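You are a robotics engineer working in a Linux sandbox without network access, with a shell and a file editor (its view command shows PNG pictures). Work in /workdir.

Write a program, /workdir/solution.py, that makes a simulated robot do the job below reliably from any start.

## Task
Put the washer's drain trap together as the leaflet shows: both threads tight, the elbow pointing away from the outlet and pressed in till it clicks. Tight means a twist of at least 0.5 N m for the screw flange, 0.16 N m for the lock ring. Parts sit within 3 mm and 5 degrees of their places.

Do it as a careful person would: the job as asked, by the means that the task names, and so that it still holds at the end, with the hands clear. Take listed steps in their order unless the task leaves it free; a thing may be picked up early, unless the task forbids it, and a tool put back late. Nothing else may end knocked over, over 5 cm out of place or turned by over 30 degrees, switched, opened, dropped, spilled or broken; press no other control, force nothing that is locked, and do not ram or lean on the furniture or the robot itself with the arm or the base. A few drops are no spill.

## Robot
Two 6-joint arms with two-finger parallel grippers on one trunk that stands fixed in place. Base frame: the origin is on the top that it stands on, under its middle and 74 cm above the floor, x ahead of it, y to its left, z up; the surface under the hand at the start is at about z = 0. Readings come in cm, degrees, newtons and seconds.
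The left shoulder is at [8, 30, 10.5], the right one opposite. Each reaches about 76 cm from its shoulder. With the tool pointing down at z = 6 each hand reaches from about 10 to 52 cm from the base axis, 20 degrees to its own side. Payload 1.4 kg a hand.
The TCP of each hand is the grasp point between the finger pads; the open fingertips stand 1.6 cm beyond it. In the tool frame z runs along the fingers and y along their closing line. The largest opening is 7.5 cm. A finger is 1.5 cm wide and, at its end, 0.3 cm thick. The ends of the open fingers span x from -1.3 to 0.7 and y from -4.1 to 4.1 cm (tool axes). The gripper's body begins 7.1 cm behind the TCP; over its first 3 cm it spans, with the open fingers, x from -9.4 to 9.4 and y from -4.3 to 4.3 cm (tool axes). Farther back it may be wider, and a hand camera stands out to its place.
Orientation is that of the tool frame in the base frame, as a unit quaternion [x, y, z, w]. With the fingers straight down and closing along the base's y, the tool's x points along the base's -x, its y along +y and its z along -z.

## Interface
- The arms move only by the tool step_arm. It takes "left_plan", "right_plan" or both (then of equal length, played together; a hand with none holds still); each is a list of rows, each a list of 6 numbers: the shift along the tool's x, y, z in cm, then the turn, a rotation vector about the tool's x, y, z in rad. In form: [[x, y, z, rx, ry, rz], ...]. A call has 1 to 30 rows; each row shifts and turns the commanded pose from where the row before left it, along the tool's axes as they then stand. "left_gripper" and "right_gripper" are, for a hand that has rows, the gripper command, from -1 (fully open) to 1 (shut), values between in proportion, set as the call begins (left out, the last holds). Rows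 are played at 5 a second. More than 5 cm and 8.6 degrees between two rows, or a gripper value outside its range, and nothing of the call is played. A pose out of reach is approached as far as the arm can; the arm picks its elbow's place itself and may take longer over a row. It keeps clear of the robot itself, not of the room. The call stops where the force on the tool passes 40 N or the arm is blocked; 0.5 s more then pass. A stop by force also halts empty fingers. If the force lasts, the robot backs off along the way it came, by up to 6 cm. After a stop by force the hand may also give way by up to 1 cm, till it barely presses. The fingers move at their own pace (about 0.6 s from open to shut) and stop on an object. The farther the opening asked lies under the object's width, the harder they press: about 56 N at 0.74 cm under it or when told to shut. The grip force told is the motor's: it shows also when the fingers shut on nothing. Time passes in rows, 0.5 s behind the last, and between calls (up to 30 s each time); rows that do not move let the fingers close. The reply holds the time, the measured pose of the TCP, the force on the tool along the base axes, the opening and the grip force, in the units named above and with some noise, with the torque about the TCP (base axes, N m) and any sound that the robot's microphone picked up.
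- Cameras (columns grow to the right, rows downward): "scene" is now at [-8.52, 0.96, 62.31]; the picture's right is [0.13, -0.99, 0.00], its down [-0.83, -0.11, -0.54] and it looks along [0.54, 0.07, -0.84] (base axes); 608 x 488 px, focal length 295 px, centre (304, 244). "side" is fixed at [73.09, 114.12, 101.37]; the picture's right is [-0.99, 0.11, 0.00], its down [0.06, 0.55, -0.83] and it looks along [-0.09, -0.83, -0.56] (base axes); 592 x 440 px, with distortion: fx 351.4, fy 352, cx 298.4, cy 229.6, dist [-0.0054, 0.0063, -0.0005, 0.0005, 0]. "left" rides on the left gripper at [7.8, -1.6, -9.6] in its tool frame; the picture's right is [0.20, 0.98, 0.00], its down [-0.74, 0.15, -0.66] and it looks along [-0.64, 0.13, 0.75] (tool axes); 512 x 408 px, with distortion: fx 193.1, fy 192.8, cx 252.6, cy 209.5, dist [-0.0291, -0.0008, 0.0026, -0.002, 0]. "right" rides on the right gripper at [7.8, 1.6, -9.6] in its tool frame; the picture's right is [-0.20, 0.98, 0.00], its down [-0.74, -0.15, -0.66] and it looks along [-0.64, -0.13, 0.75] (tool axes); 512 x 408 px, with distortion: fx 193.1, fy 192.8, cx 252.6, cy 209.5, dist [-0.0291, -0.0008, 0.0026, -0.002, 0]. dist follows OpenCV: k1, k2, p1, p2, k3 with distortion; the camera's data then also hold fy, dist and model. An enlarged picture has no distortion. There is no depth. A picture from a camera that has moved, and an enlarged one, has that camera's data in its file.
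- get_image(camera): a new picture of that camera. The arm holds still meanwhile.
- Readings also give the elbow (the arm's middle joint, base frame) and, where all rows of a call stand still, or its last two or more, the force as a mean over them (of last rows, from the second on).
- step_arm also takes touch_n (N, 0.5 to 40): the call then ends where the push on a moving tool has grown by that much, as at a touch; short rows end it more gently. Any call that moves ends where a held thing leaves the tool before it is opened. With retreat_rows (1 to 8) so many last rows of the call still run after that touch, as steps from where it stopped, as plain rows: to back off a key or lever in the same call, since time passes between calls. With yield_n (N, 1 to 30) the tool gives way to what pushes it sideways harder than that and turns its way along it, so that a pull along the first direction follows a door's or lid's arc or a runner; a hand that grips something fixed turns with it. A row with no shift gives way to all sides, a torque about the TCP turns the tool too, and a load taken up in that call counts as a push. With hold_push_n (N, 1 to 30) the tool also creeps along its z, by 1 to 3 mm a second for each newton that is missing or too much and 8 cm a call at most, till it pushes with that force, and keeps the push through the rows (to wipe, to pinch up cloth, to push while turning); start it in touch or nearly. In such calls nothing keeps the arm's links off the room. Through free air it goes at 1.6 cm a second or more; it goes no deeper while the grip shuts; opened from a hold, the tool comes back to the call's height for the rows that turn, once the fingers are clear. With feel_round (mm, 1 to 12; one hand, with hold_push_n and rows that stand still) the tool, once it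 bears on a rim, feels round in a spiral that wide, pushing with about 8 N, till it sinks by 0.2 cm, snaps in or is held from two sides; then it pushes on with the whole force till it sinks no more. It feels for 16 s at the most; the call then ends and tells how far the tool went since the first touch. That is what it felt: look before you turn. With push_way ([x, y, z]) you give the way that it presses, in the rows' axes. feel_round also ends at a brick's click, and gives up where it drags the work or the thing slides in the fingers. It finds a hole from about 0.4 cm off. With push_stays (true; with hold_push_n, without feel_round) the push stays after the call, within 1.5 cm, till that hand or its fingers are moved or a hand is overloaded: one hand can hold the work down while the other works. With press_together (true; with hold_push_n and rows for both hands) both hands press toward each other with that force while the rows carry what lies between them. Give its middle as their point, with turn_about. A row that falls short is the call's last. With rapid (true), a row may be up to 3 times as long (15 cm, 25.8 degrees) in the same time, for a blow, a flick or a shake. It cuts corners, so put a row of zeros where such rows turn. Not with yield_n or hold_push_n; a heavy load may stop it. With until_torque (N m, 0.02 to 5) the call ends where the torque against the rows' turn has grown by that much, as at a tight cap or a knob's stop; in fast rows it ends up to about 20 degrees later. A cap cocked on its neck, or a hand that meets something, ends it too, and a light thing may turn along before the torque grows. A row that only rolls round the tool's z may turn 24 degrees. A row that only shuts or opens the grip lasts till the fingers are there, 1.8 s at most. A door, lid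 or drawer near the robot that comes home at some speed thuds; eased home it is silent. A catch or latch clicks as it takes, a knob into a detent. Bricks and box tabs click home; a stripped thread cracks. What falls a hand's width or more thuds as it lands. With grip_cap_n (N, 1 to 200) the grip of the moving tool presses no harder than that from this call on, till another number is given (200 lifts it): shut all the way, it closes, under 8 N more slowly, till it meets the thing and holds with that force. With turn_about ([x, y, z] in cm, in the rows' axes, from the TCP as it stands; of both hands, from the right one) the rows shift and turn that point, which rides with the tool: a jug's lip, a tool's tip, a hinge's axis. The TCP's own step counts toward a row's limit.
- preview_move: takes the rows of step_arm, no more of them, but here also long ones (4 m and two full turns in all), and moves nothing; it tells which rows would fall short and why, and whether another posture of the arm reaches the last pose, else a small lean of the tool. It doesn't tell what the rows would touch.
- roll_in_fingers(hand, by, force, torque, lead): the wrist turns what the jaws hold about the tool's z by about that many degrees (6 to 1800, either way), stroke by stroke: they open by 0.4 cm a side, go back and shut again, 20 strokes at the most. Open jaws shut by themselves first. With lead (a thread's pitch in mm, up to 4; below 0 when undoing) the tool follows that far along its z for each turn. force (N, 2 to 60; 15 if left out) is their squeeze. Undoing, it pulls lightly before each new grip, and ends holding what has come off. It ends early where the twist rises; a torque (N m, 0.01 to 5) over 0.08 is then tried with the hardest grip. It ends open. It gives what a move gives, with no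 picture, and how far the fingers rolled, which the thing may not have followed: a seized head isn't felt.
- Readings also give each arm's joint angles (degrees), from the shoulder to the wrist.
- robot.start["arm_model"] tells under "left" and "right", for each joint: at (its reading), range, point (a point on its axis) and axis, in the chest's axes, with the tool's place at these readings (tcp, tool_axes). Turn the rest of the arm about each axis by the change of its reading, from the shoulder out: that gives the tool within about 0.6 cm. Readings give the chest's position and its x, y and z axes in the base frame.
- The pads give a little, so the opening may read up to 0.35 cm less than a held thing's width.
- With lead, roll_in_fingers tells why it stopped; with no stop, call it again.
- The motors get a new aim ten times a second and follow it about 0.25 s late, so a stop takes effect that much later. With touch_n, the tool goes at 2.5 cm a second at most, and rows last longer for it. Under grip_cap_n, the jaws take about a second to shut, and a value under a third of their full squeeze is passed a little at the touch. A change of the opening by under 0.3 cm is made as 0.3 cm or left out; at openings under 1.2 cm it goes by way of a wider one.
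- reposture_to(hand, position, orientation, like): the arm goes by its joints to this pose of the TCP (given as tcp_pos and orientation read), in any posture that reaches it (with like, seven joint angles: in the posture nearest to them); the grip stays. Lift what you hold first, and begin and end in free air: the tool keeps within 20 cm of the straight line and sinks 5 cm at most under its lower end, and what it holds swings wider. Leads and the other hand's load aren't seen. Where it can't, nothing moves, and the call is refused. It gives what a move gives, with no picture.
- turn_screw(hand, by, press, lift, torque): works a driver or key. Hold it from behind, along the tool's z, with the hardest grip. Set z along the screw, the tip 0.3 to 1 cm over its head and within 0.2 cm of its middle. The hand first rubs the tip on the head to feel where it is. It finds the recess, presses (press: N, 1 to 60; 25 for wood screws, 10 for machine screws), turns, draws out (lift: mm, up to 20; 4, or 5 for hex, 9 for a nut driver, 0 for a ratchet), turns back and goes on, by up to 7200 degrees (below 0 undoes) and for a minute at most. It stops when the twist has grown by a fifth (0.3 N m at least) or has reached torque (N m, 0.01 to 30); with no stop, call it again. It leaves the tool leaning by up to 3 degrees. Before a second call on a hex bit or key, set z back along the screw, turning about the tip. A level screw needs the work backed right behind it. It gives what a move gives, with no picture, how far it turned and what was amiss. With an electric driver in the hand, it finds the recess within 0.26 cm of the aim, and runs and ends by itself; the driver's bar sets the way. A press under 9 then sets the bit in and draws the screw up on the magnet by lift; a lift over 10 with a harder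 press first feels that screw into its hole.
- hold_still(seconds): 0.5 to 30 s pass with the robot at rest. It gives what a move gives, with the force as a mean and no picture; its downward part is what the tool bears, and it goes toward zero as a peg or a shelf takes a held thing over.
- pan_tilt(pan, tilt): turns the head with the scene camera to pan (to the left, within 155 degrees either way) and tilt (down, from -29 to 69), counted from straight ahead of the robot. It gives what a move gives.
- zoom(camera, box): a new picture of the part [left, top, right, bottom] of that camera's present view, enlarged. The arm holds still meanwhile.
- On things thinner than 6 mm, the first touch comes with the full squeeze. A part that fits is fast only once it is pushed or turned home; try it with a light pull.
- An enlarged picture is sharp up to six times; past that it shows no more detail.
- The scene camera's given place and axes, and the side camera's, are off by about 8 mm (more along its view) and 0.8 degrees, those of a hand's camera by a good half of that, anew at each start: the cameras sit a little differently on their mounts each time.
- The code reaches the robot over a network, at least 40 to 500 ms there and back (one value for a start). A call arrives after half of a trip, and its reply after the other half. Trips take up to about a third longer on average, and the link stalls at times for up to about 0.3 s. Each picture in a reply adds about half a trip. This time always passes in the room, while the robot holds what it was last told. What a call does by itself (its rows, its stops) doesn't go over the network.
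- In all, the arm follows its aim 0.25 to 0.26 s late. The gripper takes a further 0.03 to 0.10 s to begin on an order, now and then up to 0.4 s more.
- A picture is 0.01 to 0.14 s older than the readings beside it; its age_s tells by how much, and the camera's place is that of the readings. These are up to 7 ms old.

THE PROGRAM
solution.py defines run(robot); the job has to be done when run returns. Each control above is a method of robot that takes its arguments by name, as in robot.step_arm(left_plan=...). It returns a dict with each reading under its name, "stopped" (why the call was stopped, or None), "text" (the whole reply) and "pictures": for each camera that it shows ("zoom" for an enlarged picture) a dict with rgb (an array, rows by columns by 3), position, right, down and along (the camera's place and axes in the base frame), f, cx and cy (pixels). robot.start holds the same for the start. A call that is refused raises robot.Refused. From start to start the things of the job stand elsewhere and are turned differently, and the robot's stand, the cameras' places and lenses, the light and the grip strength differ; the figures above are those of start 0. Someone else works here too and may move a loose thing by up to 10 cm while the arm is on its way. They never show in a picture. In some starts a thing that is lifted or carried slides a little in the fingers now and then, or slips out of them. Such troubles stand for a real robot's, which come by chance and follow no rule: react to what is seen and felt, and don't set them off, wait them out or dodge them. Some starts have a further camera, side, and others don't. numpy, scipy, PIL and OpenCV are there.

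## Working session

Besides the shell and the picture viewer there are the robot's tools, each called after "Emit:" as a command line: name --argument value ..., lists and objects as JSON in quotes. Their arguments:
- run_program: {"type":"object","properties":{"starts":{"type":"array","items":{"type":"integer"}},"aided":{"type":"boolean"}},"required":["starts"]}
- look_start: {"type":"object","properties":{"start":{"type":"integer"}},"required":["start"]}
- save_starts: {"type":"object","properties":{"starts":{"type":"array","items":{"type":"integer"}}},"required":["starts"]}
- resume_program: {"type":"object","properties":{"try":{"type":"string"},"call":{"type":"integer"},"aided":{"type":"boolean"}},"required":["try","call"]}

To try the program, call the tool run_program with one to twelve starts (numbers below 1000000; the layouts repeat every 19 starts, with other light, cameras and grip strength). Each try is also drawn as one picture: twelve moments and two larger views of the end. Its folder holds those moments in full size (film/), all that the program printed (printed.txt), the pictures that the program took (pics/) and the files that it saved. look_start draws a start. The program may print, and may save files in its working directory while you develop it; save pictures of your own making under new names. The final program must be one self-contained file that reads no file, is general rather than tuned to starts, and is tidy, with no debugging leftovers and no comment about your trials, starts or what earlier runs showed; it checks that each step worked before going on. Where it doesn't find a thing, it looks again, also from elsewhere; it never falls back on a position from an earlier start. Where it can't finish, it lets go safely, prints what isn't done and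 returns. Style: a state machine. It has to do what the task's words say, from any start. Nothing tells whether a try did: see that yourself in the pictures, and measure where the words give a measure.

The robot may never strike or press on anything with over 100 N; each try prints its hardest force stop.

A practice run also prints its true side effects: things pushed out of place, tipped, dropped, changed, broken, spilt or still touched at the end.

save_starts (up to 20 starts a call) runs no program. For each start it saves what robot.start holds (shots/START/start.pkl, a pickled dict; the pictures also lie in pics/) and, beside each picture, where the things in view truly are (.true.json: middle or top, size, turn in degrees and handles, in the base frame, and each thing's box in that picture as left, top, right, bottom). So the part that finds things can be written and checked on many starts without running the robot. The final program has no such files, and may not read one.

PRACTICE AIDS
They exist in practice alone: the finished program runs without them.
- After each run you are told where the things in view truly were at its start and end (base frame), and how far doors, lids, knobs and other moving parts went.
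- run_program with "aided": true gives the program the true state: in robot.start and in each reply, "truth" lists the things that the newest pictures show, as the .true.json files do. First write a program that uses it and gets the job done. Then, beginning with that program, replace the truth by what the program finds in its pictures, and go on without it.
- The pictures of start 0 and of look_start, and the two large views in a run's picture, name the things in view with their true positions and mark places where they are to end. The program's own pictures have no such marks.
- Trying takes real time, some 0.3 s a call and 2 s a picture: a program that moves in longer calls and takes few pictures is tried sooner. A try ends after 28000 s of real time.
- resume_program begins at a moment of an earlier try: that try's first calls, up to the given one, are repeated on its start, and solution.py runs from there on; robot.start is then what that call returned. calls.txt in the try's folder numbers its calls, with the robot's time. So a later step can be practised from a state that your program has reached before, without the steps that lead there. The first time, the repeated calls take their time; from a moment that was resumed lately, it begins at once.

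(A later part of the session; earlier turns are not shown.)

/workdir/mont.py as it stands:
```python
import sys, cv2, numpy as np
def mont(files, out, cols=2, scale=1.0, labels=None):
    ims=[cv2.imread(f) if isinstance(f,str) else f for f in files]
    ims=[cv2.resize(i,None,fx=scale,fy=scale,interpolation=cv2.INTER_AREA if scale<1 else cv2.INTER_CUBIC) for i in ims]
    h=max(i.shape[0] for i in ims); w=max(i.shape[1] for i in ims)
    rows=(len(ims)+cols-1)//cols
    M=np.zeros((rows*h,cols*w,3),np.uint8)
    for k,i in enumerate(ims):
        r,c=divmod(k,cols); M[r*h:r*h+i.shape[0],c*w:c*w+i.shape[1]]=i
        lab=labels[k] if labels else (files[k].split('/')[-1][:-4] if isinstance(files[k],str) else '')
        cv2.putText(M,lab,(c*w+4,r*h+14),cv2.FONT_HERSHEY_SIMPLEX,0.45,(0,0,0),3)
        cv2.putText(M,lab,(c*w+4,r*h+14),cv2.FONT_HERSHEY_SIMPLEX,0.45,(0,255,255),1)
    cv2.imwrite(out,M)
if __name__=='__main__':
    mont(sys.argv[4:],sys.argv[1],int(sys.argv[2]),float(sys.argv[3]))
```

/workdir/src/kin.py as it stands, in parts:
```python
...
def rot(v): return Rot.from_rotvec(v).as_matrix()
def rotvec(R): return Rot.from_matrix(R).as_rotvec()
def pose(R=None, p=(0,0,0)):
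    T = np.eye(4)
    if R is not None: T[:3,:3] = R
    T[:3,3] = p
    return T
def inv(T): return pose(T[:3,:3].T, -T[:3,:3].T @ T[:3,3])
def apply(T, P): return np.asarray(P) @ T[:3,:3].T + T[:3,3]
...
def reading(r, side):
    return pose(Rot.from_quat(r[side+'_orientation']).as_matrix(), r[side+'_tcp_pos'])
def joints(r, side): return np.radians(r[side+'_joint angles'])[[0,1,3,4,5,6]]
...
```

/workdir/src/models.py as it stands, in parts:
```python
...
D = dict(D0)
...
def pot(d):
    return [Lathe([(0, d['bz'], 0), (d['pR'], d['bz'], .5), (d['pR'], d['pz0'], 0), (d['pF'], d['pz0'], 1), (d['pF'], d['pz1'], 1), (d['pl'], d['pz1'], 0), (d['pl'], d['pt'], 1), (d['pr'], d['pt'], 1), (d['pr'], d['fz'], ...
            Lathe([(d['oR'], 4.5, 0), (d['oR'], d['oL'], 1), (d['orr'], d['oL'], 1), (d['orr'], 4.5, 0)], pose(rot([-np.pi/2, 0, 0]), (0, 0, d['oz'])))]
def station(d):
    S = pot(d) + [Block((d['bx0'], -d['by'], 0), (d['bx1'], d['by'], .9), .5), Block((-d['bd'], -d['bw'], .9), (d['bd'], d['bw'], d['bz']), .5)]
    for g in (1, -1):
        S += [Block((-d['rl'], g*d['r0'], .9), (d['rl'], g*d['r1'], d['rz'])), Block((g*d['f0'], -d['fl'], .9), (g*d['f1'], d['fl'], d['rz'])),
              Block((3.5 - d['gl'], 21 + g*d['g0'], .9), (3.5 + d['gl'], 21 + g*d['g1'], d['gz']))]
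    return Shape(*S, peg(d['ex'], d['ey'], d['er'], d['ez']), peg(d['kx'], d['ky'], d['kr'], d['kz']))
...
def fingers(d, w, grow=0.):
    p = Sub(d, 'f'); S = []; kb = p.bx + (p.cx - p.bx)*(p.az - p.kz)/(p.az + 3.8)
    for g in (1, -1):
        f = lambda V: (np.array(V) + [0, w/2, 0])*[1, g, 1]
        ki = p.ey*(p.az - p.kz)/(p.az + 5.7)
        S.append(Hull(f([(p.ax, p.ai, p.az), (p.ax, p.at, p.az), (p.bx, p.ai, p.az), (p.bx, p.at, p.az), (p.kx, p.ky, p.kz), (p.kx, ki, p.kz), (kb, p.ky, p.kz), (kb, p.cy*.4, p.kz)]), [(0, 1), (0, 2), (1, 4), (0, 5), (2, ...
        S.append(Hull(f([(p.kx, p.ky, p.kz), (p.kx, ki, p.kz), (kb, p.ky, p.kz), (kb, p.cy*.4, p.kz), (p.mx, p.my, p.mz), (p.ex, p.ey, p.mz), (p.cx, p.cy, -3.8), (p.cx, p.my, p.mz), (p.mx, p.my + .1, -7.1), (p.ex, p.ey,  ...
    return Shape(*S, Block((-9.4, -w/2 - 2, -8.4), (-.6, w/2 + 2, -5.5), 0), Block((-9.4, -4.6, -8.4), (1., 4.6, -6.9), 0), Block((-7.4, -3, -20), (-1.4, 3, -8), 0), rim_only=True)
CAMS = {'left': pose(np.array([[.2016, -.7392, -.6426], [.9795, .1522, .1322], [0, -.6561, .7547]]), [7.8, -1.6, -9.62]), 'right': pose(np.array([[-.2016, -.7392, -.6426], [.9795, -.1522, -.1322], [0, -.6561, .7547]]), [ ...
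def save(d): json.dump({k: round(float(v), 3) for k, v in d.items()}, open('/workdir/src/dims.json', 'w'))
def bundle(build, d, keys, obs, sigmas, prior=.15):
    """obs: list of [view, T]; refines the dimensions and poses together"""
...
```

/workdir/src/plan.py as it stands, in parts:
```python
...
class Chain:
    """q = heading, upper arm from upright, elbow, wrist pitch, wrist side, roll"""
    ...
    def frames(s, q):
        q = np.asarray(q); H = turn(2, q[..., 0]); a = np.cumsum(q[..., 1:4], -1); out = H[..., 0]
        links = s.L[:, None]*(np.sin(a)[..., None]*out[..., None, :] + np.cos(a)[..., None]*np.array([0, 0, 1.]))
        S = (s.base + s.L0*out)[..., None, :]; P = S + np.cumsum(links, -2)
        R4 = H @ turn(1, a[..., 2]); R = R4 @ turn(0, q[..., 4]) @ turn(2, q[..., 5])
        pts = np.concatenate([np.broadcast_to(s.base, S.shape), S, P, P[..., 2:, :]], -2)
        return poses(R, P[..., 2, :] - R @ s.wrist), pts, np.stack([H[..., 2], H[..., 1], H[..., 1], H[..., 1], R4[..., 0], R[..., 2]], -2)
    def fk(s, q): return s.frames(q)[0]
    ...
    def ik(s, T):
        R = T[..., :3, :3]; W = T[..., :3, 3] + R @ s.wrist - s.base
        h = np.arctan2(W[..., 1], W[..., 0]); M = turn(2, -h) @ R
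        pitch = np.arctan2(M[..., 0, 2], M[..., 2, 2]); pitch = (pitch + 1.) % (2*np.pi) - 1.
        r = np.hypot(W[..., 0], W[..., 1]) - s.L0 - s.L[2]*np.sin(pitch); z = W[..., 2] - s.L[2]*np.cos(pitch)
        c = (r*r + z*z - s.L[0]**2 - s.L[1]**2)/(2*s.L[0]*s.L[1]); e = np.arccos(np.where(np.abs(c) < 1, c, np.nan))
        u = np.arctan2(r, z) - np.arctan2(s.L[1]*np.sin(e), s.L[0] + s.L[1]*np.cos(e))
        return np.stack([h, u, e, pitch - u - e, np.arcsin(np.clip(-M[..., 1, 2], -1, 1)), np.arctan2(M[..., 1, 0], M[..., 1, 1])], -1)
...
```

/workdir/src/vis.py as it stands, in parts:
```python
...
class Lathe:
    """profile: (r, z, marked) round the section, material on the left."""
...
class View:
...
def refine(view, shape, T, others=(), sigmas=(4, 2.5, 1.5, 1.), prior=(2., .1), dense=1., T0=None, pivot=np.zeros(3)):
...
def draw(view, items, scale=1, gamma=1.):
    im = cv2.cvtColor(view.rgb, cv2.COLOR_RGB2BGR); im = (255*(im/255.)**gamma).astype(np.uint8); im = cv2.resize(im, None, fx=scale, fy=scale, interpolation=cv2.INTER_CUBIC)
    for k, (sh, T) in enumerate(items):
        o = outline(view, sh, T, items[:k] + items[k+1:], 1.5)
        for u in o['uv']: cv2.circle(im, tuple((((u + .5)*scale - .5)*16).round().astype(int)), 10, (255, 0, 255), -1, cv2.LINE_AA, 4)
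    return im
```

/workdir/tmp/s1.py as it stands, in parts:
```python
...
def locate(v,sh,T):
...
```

```bash
cd /workdir; cat > tmp/s2.py <<'E'
import sys,pickle; sys.path[:0]=['/workdir/src','/workdir','/workdir/tmp']
from models import *; from mont import mont
from s1 import locate
S=pickle.load(open('tmp/st.pkl','rb')); obs=[]; meta=[]
for s in (0,4,11):
    log=[l for l in pickle.load(open(f'runs/004_start{s}/log.pkl','rb')) if l[0]=='shot']
    for l,(side,T,q,H) in zip(log,S[s]):
        obs.append([View(l[5]),T,[(fingers(D,7.5),inv(CAMS[side]))]]); meta.append((s,side,l))
print(np.round([x[2] for s in S for x in S[s]],2))
keys='bw bd bz r0 r1 rl rz f0 f1 fl g0 g1 gl gz pR pr pz0 pz1 pl pt oR oz oL ex ey er ez kx ky kr kz bx0 bx1 by'.split()
D['pF']=5.7
q=bundle(station,D,keys,obs[::2],(3,2.5,2,1.5,1.5,1,1),.2)
print(q); print({k:round(D[k],2) for k in keys})
pickle.dump(D,open('tmp/Dst.pkl','wb'))
sh=station(D)
mont([draw(o[0],[(sh,o[1])]+o[2],2)[:520,100:860] for o in (obs[0],obs[4],obs[16],obs[72])],'tmp/a.png',2)
E
time python3 tmp/s2.py
```

```text
[0.45 0.55 0.59 0.54 0.62 0.61 0.59 0.62 0.41 0.67 0.59 0.58 0.55 0.63
 0.59 0.62 0.64 0.6  0.59 0.59 0.58 0.63 0.63 0.63 0.63 0.58 0.64 0.56
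 0.63 0.45 0.64 0.62 0.57 0.62 0.65 0.62 0.6  0.62 0.58 0.62 0.69 0.62
 0.53 0.62 0.61 0.66 0.64 0.66 0.65 0.62 0.61 0.6  0.62 0.59 0.62 0.6
 0.63 0.63 0.56 0.64 0.62 0.59 0.61 0.63 0.63 0.62 0.61 0.62 0.69 0.67
 0.52 0.51 0.51 0.52 0.56 0.55 0.59 0.58 0.41 0.54 0.54 0.55 0.59 0.51]
[0.5, 0.66, 0.72, 0.6, 0.44, 0.68, 0.62, 0.62, 0.7, 0.64, 0.68, 0.66, 0.69, 0.64, 0.76, 0.7, 0.65, 0.69, 0.58, 0.67, 0.78, 0.61, 0.67, 0.71, 0.74, 0.71, 0.67, 0.71, 0.75, 0.71, 0.7, 0.74, 0.69, 0.65, 0.73, 0.56, 0.57, 0.58, 0.67, 0.42, 0.59, 0.68]
{'bw': np.float64(7.53), 'bd': np.float64(6.54), 'bz': np.float64(2.88), 'r0': np.float64(7.5), 'r1': np.float64(8.73), 'rl': np.float64(6.53), 'rz': np.float64(2.76), 'f0': np.float64(6.55), 'f1': np.float64(7.72), 'fl': np.float64(5.0), 'g0': np.float64(3.0), 'g1': np.float64(4.11), 'gl': np.float64(6.49), 'gz': np.float64(2.18), 'pR': np.float64(4.88), 'pr': np.float64(4.44), 'pz0': np.float64(9.51), 'pz1': np.float64(9.91), 'pl': np.float64(4.52), 'pt': np.float64(10.04), 'oR': np.float64(2.39), 'oz': np.float64(6.55), 'oL': np.float64(8.61), 'ex': np.float64(-11.88), 'ey': np.float64(-4.96), 'er': np.float64(1.01), 'ez': np.float64(2.96), 'kx': np.float64(6.44), 'ky': np.float64(-24.46), 'kr': np.float64(1.59), 'kz': np.float64(2.89), 'bx0': np.float64(-15.53), 'bx1': np.float64(11.65), 'by': np.float64(30.09)}
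real	0m22.909s
user	0m29.146s
sys	0m0.447s
```

View /workdir/tmp/a.png

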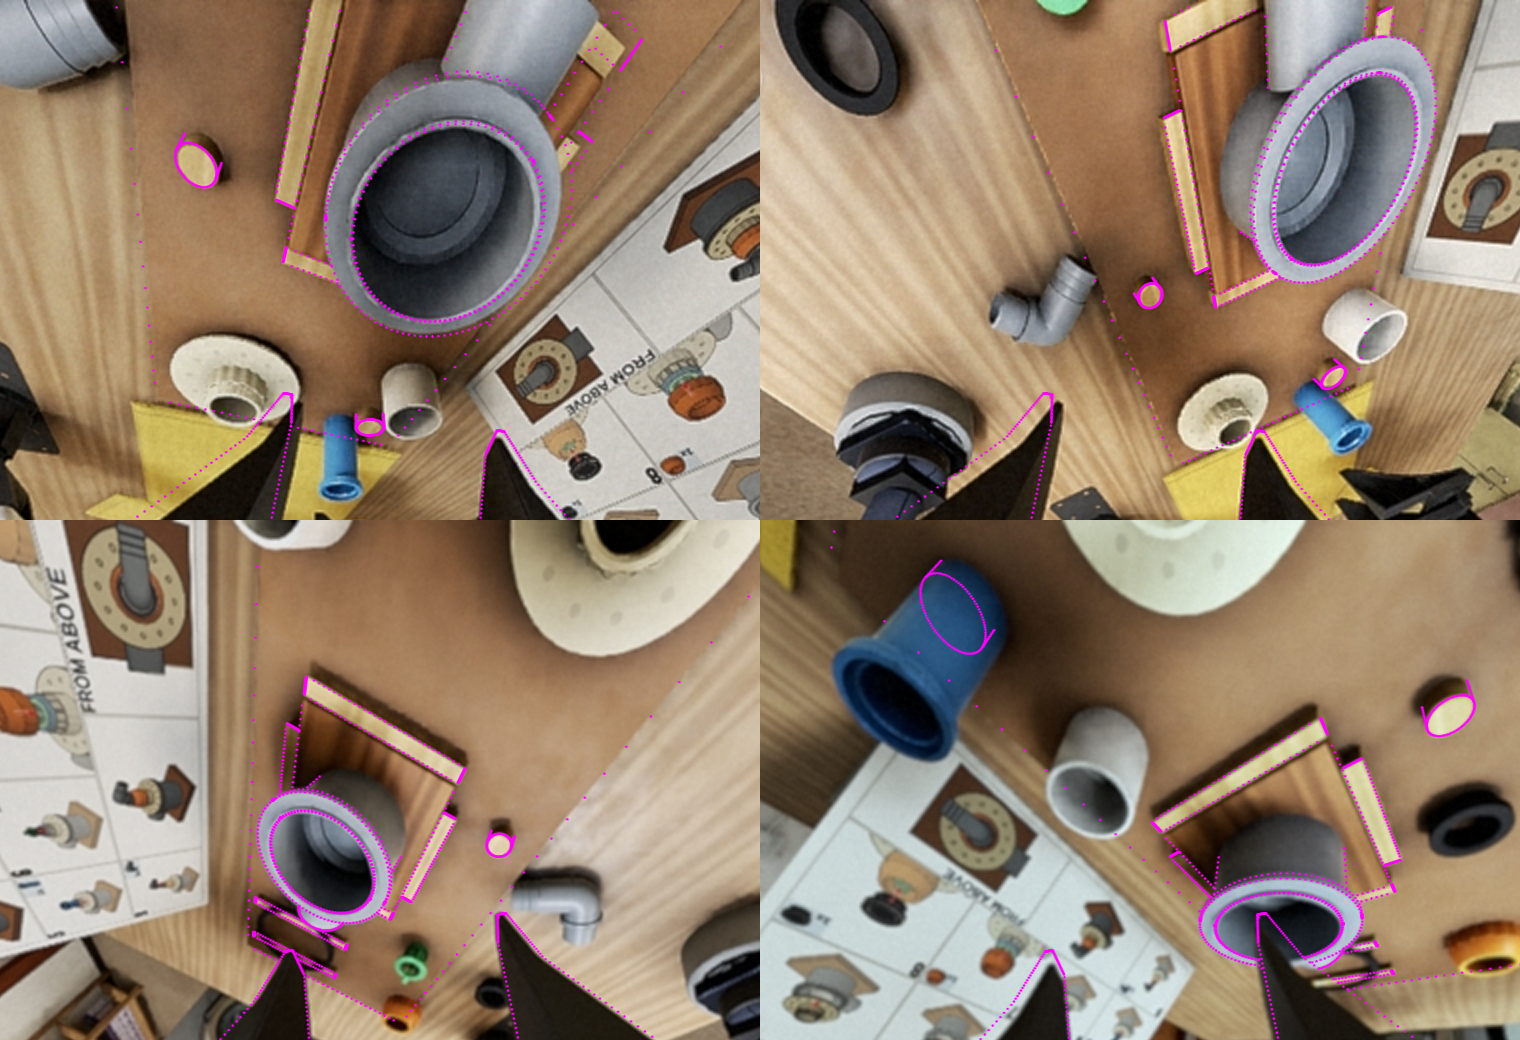

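```bash
cd /workdir; python3 - <<'E'
import pickle,sys,cv2
sys.path.insert(0,'/workdir')
from mont import mont
ims=[];lab=[]
for st,idx in ((10,[45,46,47,48,49]),(13,[20,21,22,23])):
    L=[e for e in pickle.load(open(f'runs/007_start{st}/log.pkl','rb')) if e[0]=='shot' and len(e)>7 and e[-1]=='close']
    for i in idx:
        ims.append(cv2.cvtColor(L[i][5]['rgb'],cv2.COLOR_RGB2BGR)); lab.append(f'{st}:{i} {L[i][7]}')
mont(ims,'tmp/b.png',3,1.,lab)
E
python3 -c "
import json
for t in json.load(open('/workdir/shots/0/pics/000_scene.true.json'))['things'] if isinstance(json.load(open('/workdir/shots/0/pics/000_scene.true.json')),dict) else json.load(open('/workdir/shots/0/pics/000_scene.true.json')): print(t)"
```

```text
{'name': 'water seal cup', 'centre': [44.9, -10.6, 3.7], 'size': [5.8, 5.8, 5.6], 'yaw': 0.0, 'tilt': 0, 'foot_top_z': [0.9, 6.5], 'box': [361, 185, 387, 215]}
{'name': 'flange gasket', 'centre': [40.0, 28.0, 2.4], 'size': [11.4, 11.3, 0.6], 'yaw': -90.0, 'tilt': 0, 'foot_top_z': [2.1, 2.7], 'box': [205, 186, 249, 220]}
{'name': 'odour pipe', 'centre': [40.5, -20.3, 5.6], 'size': [4.8, 4.7, 9.4], 'yaw': -37.0, 'tilt': 0, 'foot_top_z': [0.9, 10.3], 'box': [401, 193, 431, 230]}
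{'name': 'lint basket', 'centre': [25.0, 19.5, 3.6], 'size': [3.9, 3.8, 5.3], 'yaw': -90.0, 'tilt': 0, 'foot_top_z': [0.9, 6.2], 'box': [235, 243, 252, 262]}
{'name': 'rubber bush', 'centre': [13.9, 19.7, 1.1], 'size': [4.6, 4.5, 2.2], 'yaw': -38.0, 'tilt': 0, 'foot_top_z': [0.0, 2.2], 'box': [221, 288, 243, 309]}
{'name': 'screw flange', 'centre': [28.5, -15.8, 3.3], 'size': [11.6, 11.5, 4.8], 'yaw': -90.0, 'tilt': 0, 'foot_top_z': [0.9, 5.7], 'box': [369, 238, 419, 282]}
{'name': 'lock ring', 'centre': [21.9, 32.3, 2.6], 'size': [6.0, 5.8, 3.4], 'yaw': -96.0, 'tilt': 0, 'foot_top_z': [0.9, 4.3], 'box': [175, 246, 203, 273]}
{'name': 'hose elbow', 'centre': [16.3, 5.0, 1.7], 'size': [7.8, 3.6, 6.1], 'yaw': 36.0, 'tilt': 97, 'foot_top_z': [-0.4, 3.9], 'box': [289, 277, 315, 316]}
{'name': 'yellow t-shirt', 'centre': [35.0, -48.1, 0.2], 'corners': [[60.2, -59.6, 0.3], [51.7, -25.0, 0.2], [18.4, -25.0, 0.2], [9.8, -59.6, 0.3]], 'top_z': 0.8, 'own_corners': [[51.7, -25.0, 0.2], [18.4, -25.0, 0.2], [9.8, -59.6, 0.3], [60.2, -59.6, 0.3]], 'lies_open': 1.0, 'neck': [35.0, -68.4, 0.2], 'box': [424, 185, 608, 372]}
{'name': 'trap pot', 'centre': [36.5, 7.6, 5.5], 'size': [16.2, 13.0, 9.2], 'yaw': -90.0, 'tilt': 0, 'foot_top_z': [0.9, 10.1], 'box': [266, 185, 334, 249]}
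{'name': 'trap board', 'centre': [34.5, 7.0, 1.5], 'size': [60.0, 27.0, 2.9], 'yaw': -90.0, 'tilt': 0, 'foot_top_z': [0.0, 2.9], 'box': [172, 181, 425, 296]}
{'name': 'trap leaflet', 'centre': [62.7, 10.8, 13.3], 'size': [42.0, 19.3, 26.5], 'yaw': -94.0, 'tilt': 0, 'foot_top_z': [0.0, 26.5], 'box': [226, 49, 394, 189]}
```

View /workdir/tmp/b.png

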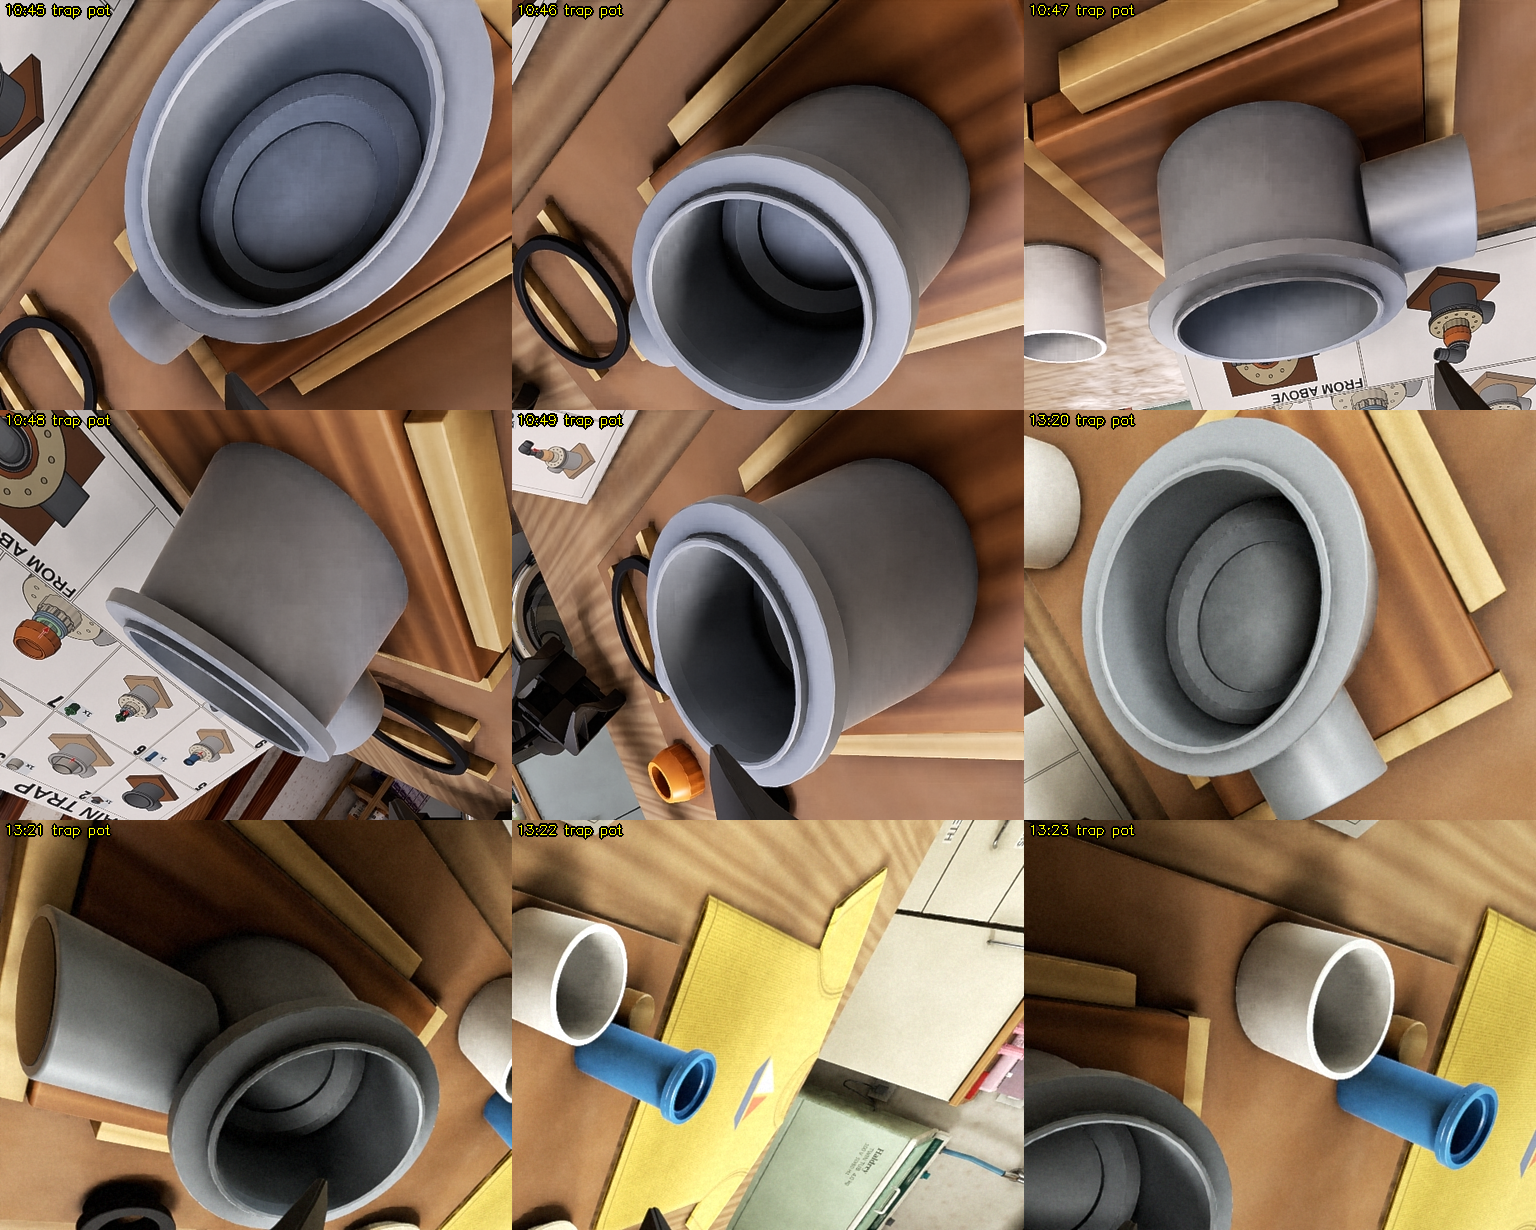

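```bash
cd /workdir; cat > tmp/s3.py <<'E'
import sys,pickle; sys.path[:0]=['/workdir/src','/workdir','/workdir/tmp']
import models
from models import *; from mont import mont
from s1 import locate
def pot(d):
    return [Lathe([(0, d['bz'], 0), (d['pR'], d['bz'], .5), (d['pR'], d['pz0'], 0), (d['pF'], d['pz0'], 1), (d['pF'], d['pz1'], 1), (d['pl'], d['pz1'], .5), (d['pl'], d['pt'], 1), (d['pr'], d['pt'], 1), (d['pr'], d['fz'], 0),(d['s2'],d['fz'],0),(d['s2'],d['sz1'],-.5),(d['s1'],d['sz1'],.5),(d['s0'],d['sz'],.5),(d['s0'],d['fz'],0), (0, d['fz'], 0)]),
            Lathe([(0,4.6,0),(d['oR'], 4.6, 0), (d['oR'], d['oL'], 1), (0, d['oL'], 0)], pose(rot([-np.pi/2, 0, 0]), (0, 0, d['oz'])))]
models.pot=pot
D.update(bw=7.5,r0=7.55,r1=8.75,rz=2.8,ez=2.9,kr=1.6,kz=2.9,gz=2.1,g1=4.1,oR=2.45,oz=6.4,pR=4.85,pl=4.72,pr=4.5,pz0=9.25,pz1=9.75,s2=3.8,s1=3.7,s0=3.0,sz=3.9,sz1=4.5)
obs=[];sh=station(D)
for st,idx,P in ((10,[45,46,47,48,49],(36.5,-3,0)),(13,[20,21],(36.5,-13,0))):
    A=[e for e in pickle.load(open(f'runs/007_start{st}/log.pkl','rb')) if e[0]=='shot' and len(e)>7]
    for i in idx:
        w,c=A[2*i],A[2*i+1]; v=View(w[5]); T,q,H=locate(v,sh,inv(v.given)@pose(None,P))
        u=View(c[5]); T=inv(u.given)@v.given@T; T,q2,H=refine(u,sh,T,sigmas=(6,4,3,2,2),pivot=np.array([0,0,9.]))
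        print(round(q,2),round(q2,2),u.f); obs.append([u,T])
keys='bw bd r0 r1 rl rz f0 f1 fl pR pr pz0 pz1 pl oR oz oL s0 s1 s2 sz sz1'.split()
q=bundle(station,D,keys,obs,(5,4,3,3,2,2,1.5,1.5,1,1),.2)
print(q); print({k:round(float(D[k]),2) for k in keys})
pickle.dump(D,open('tmp/Dst.pkl','wb'))
sh=station(D)
mont([draw(o[0],[(sh,o[1])],1) for o in obs[:6]],'tmp/a.png',3)
E
time python3 tmp/s3.py
```

```text
0.51 0.56 412.3
0.71 0.75 543.0
0.66 0.7 497.0
0.46 0.5 496.3
0.69 0.72 462.6
0.65 0.73 506.9
0.62 0.65 408.0
[0.54, 0.72, 0.69, 0.34, 0.7, 0.7, 0.7]
{'bw': 7.48, 'bd': 6.5, 'r0': 7.55, 'r1': 8.63, 'rl': 6.49, 'rz': 2.75, 'f0': 6.53, 'f1': 7.67, 'fl': 4.9, 'pR': 4.84, 'pr': 4.4, 'pz0': 9.24, 'pz1': 9.82, 'pl': 4.68, 'oR': 2.37, 'oz': 6.48, 'oL': 8.53, 's0': 2.98, 's1': 3.8, 's2': 3.8, 'sz': 4.03, 'sz1': 4.6}
real	0m7.170s
user	0m6.885s
sys	0m0.294s
```

View /workdir/tmp/a.png

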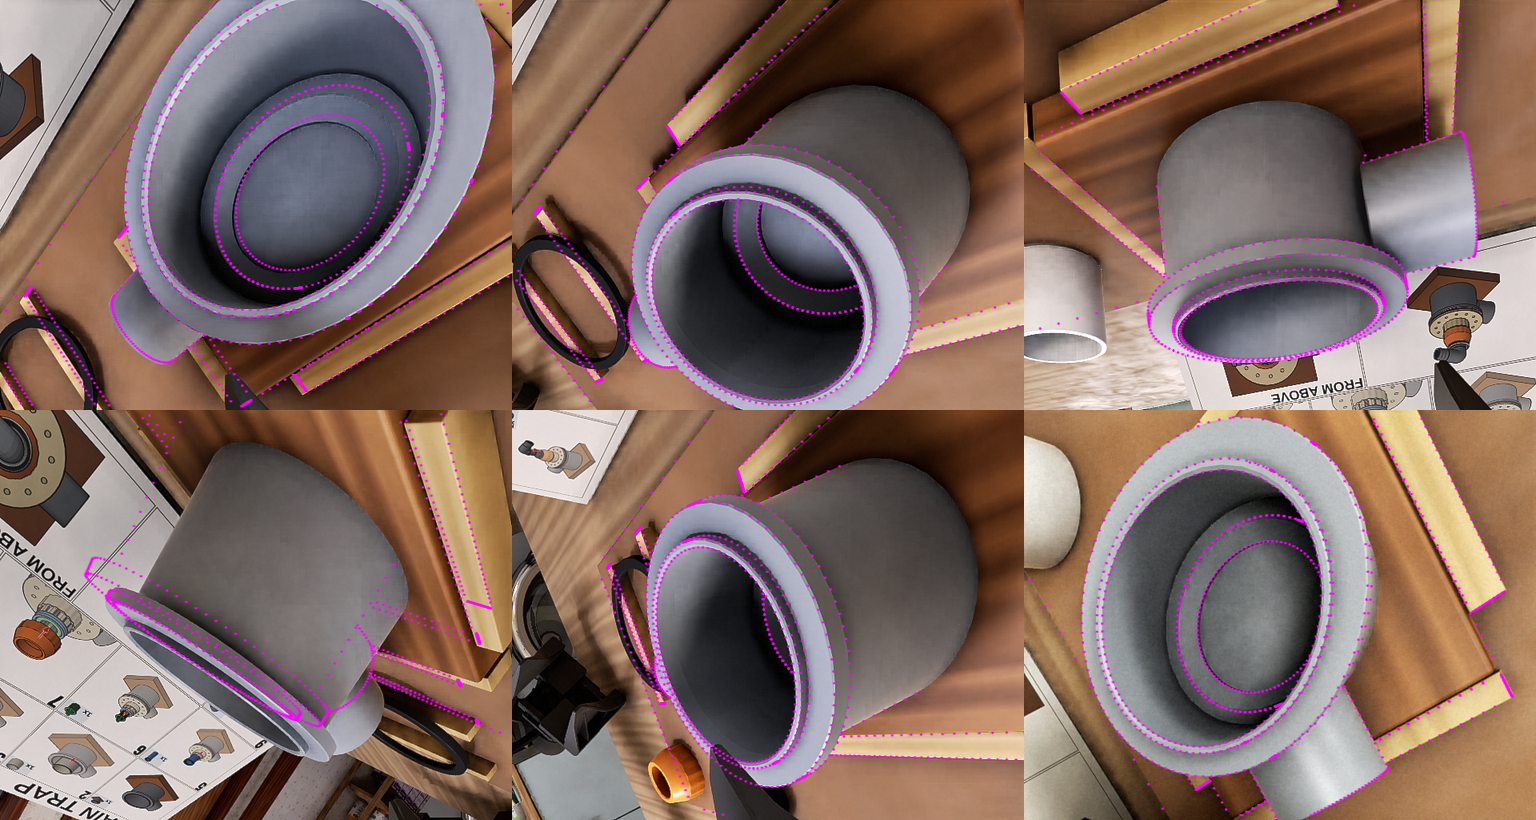

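```bash
cd /workdir; python3 - <<'E'
import re
s=open('src/models.py').read()
s=s.replace("Lathe([(0, d['bz'], 0), (d['pR'], d['bz'], .5),","Lathe([(0, d['bz']+.03, 0), (d['pR'], d['bz']+.03, 1),").replace("(d['pl'], d['pz1'], 0), (d['pl'], d['pt'], 1)","(d['pl'], d['pz1'], .5), (d['pl'], d['pt'], 1)")
s=s.replace("Lathe([(d['oR'], 4.5, 0), (d['oR'], d['oL'], 1), (d['orr'], d['oL'], 1), (d['orr'], 4.5, 0)]","Lathe([(0,4.6,0),(d['oR'], 4.6, 0), (d['oR'], d['oL'], 1), (0, d['oL'], 0)]")
open('src/models.py','w').write(s)
import sys; sys.path.insert(0,'src')
from models import *
D.update(pF=5.7,pz0=9.25,pz1=9.8,pl=4.7,pr=4.43,pR=4.83,oR=2.4,oz=6.5,oL=8.6,bw=7.5,r0=7.55,r1=8.7,rz=2.8,f1=7.7,fl=4.97,ez=2.9,kr=1.58,kz=2.9,gz=2.1,g1=4.1)
save(D)
E
cat > tmp/s4.py <<'E'
import sys,pickle; sys.path[:0]=['/workdir/src','/workdir','/workdir/tmp']
from models import *; from plan import Chain
from s1 import locate
sh=station(D); out={}
for s,P in ((0,(36.5,7,0)),(4,(36.5,-8,0)),(11,(36.5,-3,0))):
    log=pickle.load(open(f'runs/004_start{s}/log.pkl','rb')); out[s]=dict(start={k:v for k,v in log[0][1].items() if k!='pictures'},P=P,obs=[]); prev={}
    for l in log:
        if l[0]=='move': prev.setdefault(l[1],[]).append(joints(l[4],l[1]))
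        if l[0]!='shot': continue
        v=View(l[5]); W=pose(None,P)
        T,q,H=locate(v,sh,inv(v.given)@W)
        out[s]['obs'].append(dict(side=l[2],T=T,q=q,H=H,given=v.given,r=l[4],qc=l[3],prev=prev[l[2]][-2] if len(prev[l[2]])>1 else joints(log[0][1],l[2])))
    print(np.round([o['q'] for o in out[s]['obs']],2))
pickle.dump(out,open('tmp/st2.pkl','wb'))
E
time python3 tmp/s4.py
cat > tmp/k1.py <<'E'
import sys,pickle; sys.path[:0]=['/workdir/src']
from plan import *; from scipy.optimize import least_squares
np.set_printoptions(suppress=True,linewidth=170,precision=2)
S=pickle.load(open('tmp/st2.pkl','rb'))
def grav(ch,q):
    T,p,a=ch.frames(q); out=np.zeros(6)
    masses=[(1.5,(p[1]+p[2])/2,1),(1.0,(p[2]+p[3])/2,2),(.4,p[4],3),(.4,p[4]+3*T[:3,2],4),(.7,apply(T,[-3.5,0,-9]),5)]
    for m,c,j in masses:
        for i in range(j+1): out[i]+=np.cross(c-p[i],[0,0,-m*9.81])@a[i]/100
    return out
def vec(x): return pose(rot(x[3:]),x[:3])
for s,d in S.items():
  for side in('left','right'):
    ch=Chain(d['start'],side); O=[o for o in d['obs'] if o['side']==side and o['q']>.55]; W=pose(None,d['P'])
    for o in O:
        o['tool']=reading(o['r'],side); o['m']=inv(o['tool'])@o['given']
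    M=O[0]['m']; Q=[ch.ik(o['given']@inv(M)) for o in O]; G=[grav(ch,q) for q in Q]
    dirs=[np.sign((joints(o['r'],side)-o['prev'])*ch.sign) for o in O]
    def res(x,use,raw=False):
        x=x.reshape(-1,6); r=[];R=[]
        for o,q,g,dr in zip(O,Q,G,dirs):
            qq=q+x[0]+use[0]*x[2]*g+use[1]*x[3]*np.tanh(g/.05)+use[2]*x[4]*dr+use[4]*x[6]*(q-np.mean(Q,0))
            C=pose(None,ch.base)@vec(x[5]*use[3])@pose(None,-ch.base)@ch.fk(qq)@M@vec(x[1]); T=inv(C)@W
            e=np.r_[o['T'][:3,3]-T[:3,3],rotvec(o['T'][:3,:3]@T[:3,:3].T)]
            Cv=np.linalg.inv(o['H'])*4+np.diag([.02**2]*3+[.001**2]*3); r.append(np.linalg.solve(np.linalg.cholesky(Cv),e))
            Ct=W@inv(o['T']); tcp=inv(M)[:3,3]; R.append(np.r_[apply(Ct,tcp)-apply(C,tcp),np.degrees(rotvec(Ct[:3,:3]@C[:3,:3].T))])
        if raw: return np.array(R)
        pr=np.array([[.06]*6,[.6]*3+[.015]*3,[.01,.01,.01,.05,.05,.05],[.02]*6,[.02]*6,[.5]*3+[.01]*3,[.02]*6])
        return np.r_[np.concatenate(r),(x/pr).ravel()]
    print(s,side,len(O))
    for use in((0,0,0,0,0),(1,0,0,0,0),(0,1,0,0,0),(0,0,1,0,0),(0,0,0,1,0),(0,0,0,0,1),(1,1,1,0,0)):
        f=least_squares(res,np.zeros(42),args=(use,),loss='soft_l1',x_scale='jac',max_nfev=12); R=res(f.x,use,True); x=f.x.reshape(-1,6)
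        print(' ',use,'cost %.0f'%f.cost,'rms',np.sqrt((R**2).mean(0)),*[np.degrees(x[k]) for k,u in zip((2,3,4,5,6),use) if u], 'off %s'%np.degrees(x[0]) if not any(use) else '')
E
time python3 tmp/k1.py
```

```text
[0.44 0.62 0.64 0.6  0.69 0.65 0.66 0.64 0.47 0.72 0.64 0.61 0.5  0.66
 0.59 0.63 0.64 0.63 0.61 0.6  0.69 0.65 0.63 0.67 0.65 0.59 0.6  0.6 ]
[0.7  0.64 0.66 0.67 0.64 0.68 0.68 0.66 0.71 0.64 0.65 0.66 0.76 0.63
 0.53 0.64 0.64 0.67 0.7  0.68 0.7  0.69 0.68 0.65 0.62 0.6  0.69 0.61]
[0.7  0.73 0.64 0.67 0.68 0.64 0.69 0.67 0.68 0.73 0.62 0.67 0.73 0.75
 0.52 0.52 0.52 0.54 0.56 0.54 0.58 0.61 0.4  0.56 0.53 0.65 0.62 0.51]
0 left 11
  (0, 0, 0, 0, 0) cost 185 rms [0.31 0.22 0.18 0.46 0.79 1.19] off [ 0.65  0.23 -0.39  1.61 -0.42  2.12]
  (1, 0, 0, 0, 0) cost 175 rms [0.29 0.29 0.24 0.53 0.76 1.29] [-0.   -0.12  0.2  -0.2  -1.23 16.28] 
  (0, 1, 0, 0, 0) cost 181 rms [0.32 0.26 0.16 0.42 0.72 1.13] [-0.    0.09 -0.24  0.45  0.05  0.71] 
  (0, 0, 1, 0, 0) cost 122 rms [0.21 0.26 0.16 0.4  0.38 0.86] [-0.31 -0.02 -0.03 -0.21 -0.39 -1.04] 
  (0, 0, 0, 1, 0) cost 160 rms [0.14 0.27 0.18 0.41 0.48 1.19] [45.05  4.92 14.15  0.08  0.47 -0.03] 
  (0, 0, 0, 0, 1) cost 153 rms [0.21 0.28 0.18 0.61 0.51 1.24] [-0.58 -1.48 -0.34 -0.83  0.01 -1.18] 
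  (1, 1, 1, 0, 0) cost 113 rms [0.22 0.26 0.17 0.45 0.59 0.92] [-0.   -0.06 -0.    0.13 -3.06 -0.32] [-0.    0.43 -0.04  0.47  0.41 -0.26] [-0.31  0.17  0.04 -0.07 -0.43 -0.9 ] 
0 right 14
  (0, 0, 0, 0, 0) cost 192 rms [0.38 0.32 0.31 0.4  0.8  1.12] off [ 0.2   0.49  1.23 -1.91  0.15 -1.35]
  (1, 0, 0, 0, 0) cost 179 rms [0.34 0.3  0.33 0.4  0.72 1.09] [-0.    0.06  0.35  0.43  0.6   2.66] 
  (0, 1, 0, 0, 0) cost 204 rms [0.36 0.35 0.33 0.39 0.73 1.11] [-0.    0.35  0.12 -0.49  0.23  0.2 ] 
  (0, 0, 1, 0, 0) cost 83 rms [0.38 0.3  0.36 0.41 0.61 0.85] [-0.1   0.04  0.1  -0.35 -0.44 -0.72] 
  (0, 0, 0, 1, 0) cost 181 rms [0.35 0.28 0.32 0.45 0.69 1.14] [ 4.92 16.58 19.91 -0.53 -0.14 -0.01] 
  (0, 0, 0, 0, 1) cost 163 rms [0.34 0.26 0.31 0.38 0.63 0.89] [ 0.01 -0.24 -0.57 -1.86 -0.96 -0.82] 
  (1, 1, 1, 0, 0) cost 77 rms [0.4  0.32 0.4  0.34 0.7  0.85] [-0.   -0.01  0.37 -0.41 -0.16  0.07] [-0.    0.08 -0.2   0.02  0.22  0.39] [-0.04  0.12  0.11 -0.36 -0.4  -0.77] 
4 left 14
  (0, 0, 0, 0, 0) cost 218 rms [0.29 0.32 0.35 0.83 0.55 0.73] off [ 0.06  0.93 -0.41  0.46 -0.64 -1.47]
  (1, 0, 0, 0, 0) cost 189 rms [0.33 0.29 0.36 0.8  0.58 0.76] [-0.   -0.    0.1  -0.01 -1.5   1.44] 
  (0, 1, 0, 0, 0) cost 207 rms [0.32 0.31 0.35 0.85 0.61 0.77] [ 0.   -0.1   0.   -0.01 -0.26  0.24] 
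  (0, 0, 1, 0, 0) cost 134 rms [0.31 0.28 0.27 0.59 0.44 0.62] [-0.03  0.13  0.09 -0.26 -0.05 -0.55] 
  (0, 0, 0, 1, 0) cost 171 rms [0.4  0.25 0.31 0.51 0.79 0.71] [ 28.87 -11.85  26.58   0.14  -0.74  -0.18] 
  (0, 0, 0, 0, 1) cost 151 rms [0.33 0.25 0.27 0.57 0.66 0.58] [-0.19 -0.21 -0.05 -1.43 -0.05 -0.69] 
  (1, 1, 1, 0, 0) cost 113 rms [0.33 0.24 0.26 0.46 0.39 0.61] [-0.   -0.02  0.01  0.28 -2.34 -0.17] [-0.    0.38 -0.1  -0.08  0.25 -0.47] [-0.11  0.07 -0.05 -0.21 -0.28 -0.68] 
4 right 13
  (0, 0, 0, 0, 0) cost 192 rms [0.33 0.22 0.27 0.7  0.62 0.82] off [ 0.71  0.45  0.52 -0.75  1.41 -3.47]
  (1, 0, 0, 0, 0) cost 163 rms [0.41 0.16 0.29 0.63 0.88 0.7 ] [-0.   -0.08  0.83 -0.88 -0.88  7.6 ] 
  (0, 1, 0, 0, 0) cost 188 rms [0.32 0.24 0.27 0.66 0.69 0.72] [-0.    0.08  0.03 -0.06  0.05  0.68] 
  (0, 0, 1, 0, 0) cost 125 rms [0.28 0.21 0.26 0.78 0.71 0.54] [-0.15 -0.1  -0.13 -0.26 -0.4  -0.73] 
  (0, 0, 0, 1, 0) cost 153 rms [0.41 0.2  0.36 0.7  0.89 0.94] [15.37 27.12 43.74 -0.28 -0.6   0.03] 
  (0, 0, 0, 0, 1) cost 147 rms [0.37 0.22 0.29 0.63 0.94 0.75] [-1.16 -0.22  0.13 -0.86 -0.7  -0.68] 
  (1, 1, 1, 0, 0) cost 83 rms [0.37 0.2  0.25 0.67 0.86 0.61] [-0.   -0.13  0.35 -1.26  0.1   0.3 ] [ 0.    0.27 -0.27  0.12 -0.17  0.49] [-0.13  0.12 -0.09 -0.36 -0.4  -0.69] 
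11 left 14
  (0, 0, 0, 0, 0) cost 89 rms [0.29 0.29 0.19 0.33 0.41 0.57] off [-0.96  0.45 -0.66 -0.07 -1.55 -1.56]
  (1, 0, 0, 0, 0) cost 71 rms [0.29 0.29 0.17 0.39 0.39 0.62] [ 0.    0.08 -0.08  0.1  -0.51 -0.1 ] 
  (0, 1, 0, 0, 0) cost 82 rms [0.32 0.26 0.18 0.33 0.5  0.62] [ 0.    0.26 -0.28 -0.07 -0.16  0.12] 
  (0, 0, 1, 0, 0) cost 69 rms [0.3  0.27 0.18 0.25 0.42 0.62] [-0.23  0.11 -0.04  0.   -0.18 -0.06] 
  (0, 0, 0, 1, 0) cost 69 rms [0.18 0.21 0.2  0.3  0.27 0.34] [-26.48 -15.69  -1.16  -0.17  -0.49  -0.01] 
  (0, 0, 0, 0, 1) cost 67 rms [0.35 0.23 0.17 0.32 0.42 0.64] [-0.34 -0.1  -0.4  -0.14  0.18  0.07] 
  (1, 1, 1, 0, 0) cost 52 rms [0.31 0.25 0.17 0.31 0.45 0.6 ] [ 0.    0.04  0.02 -0.04 -0.97  0.49] [ 0.    0.21 -0.07 -0.4  -0.14 -0.5 ] [-0.25  0.02 -0.06  0.04 -0.37 -0.12] 
11 right 6
  (0, 0, 0, 0, 0) cost 81 rms [0.2  0.38 0.19 0.56 0.79 1.01] off [-1.38  1.    0.43  2.65  1.07  1.81]
  (1, 0, 0, 0, 0) cost 70 rms [0.19 0.36 0.15 0.61 0.95 0.84] [ 0.   -0.05  0.1   0.72 -0.63 -2.45] 
  (0, 1, 0, 0, 0) cost 84 rms [0.28 0.2  0.19 0.51 1.1  0.72] [-0.    0.28  0.45  1.13  0.21  0.22] 
  (0, 0, 1, 0, 0) cost 65 rms [0.4  0.22 0.25 0.38 1.59 0.58] [-0.16 -0.18  0.2   0.4  -0.16 -0.54] 
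  (0, 0, 0, 1, 0) cost 72 rms [0.14 0.18 0.2  0.12 0.75 0.57] [ 22.88 -21.83  17.25  -0.27   0.66  -0.56] 
  (0, 0, 0, 0, 1) cost 82 rms [0.45 0.27 0.13 0.23 1.51 0.79] [ 0.52 -1.02 -0.24  1.25  0.33 -0.52] 
  (1, 1, 1, 0, 0) cost 121 rms [0.51 0.37 0.23 0.44 1.87 0.43] [ 0.    0.07  0.08  0.42 -0.63  0.19] [-0.    0.29  0.42  0.66 -0.02 -0.  ] [ 0.1  -0.23  0.12  0.71 -0.14 -0.32] 
real	0m21.993s
user	0m21.818s
sys	0m0.245s

real	1m13.890s
user	1m56.309s
sys	0m0.201s
```

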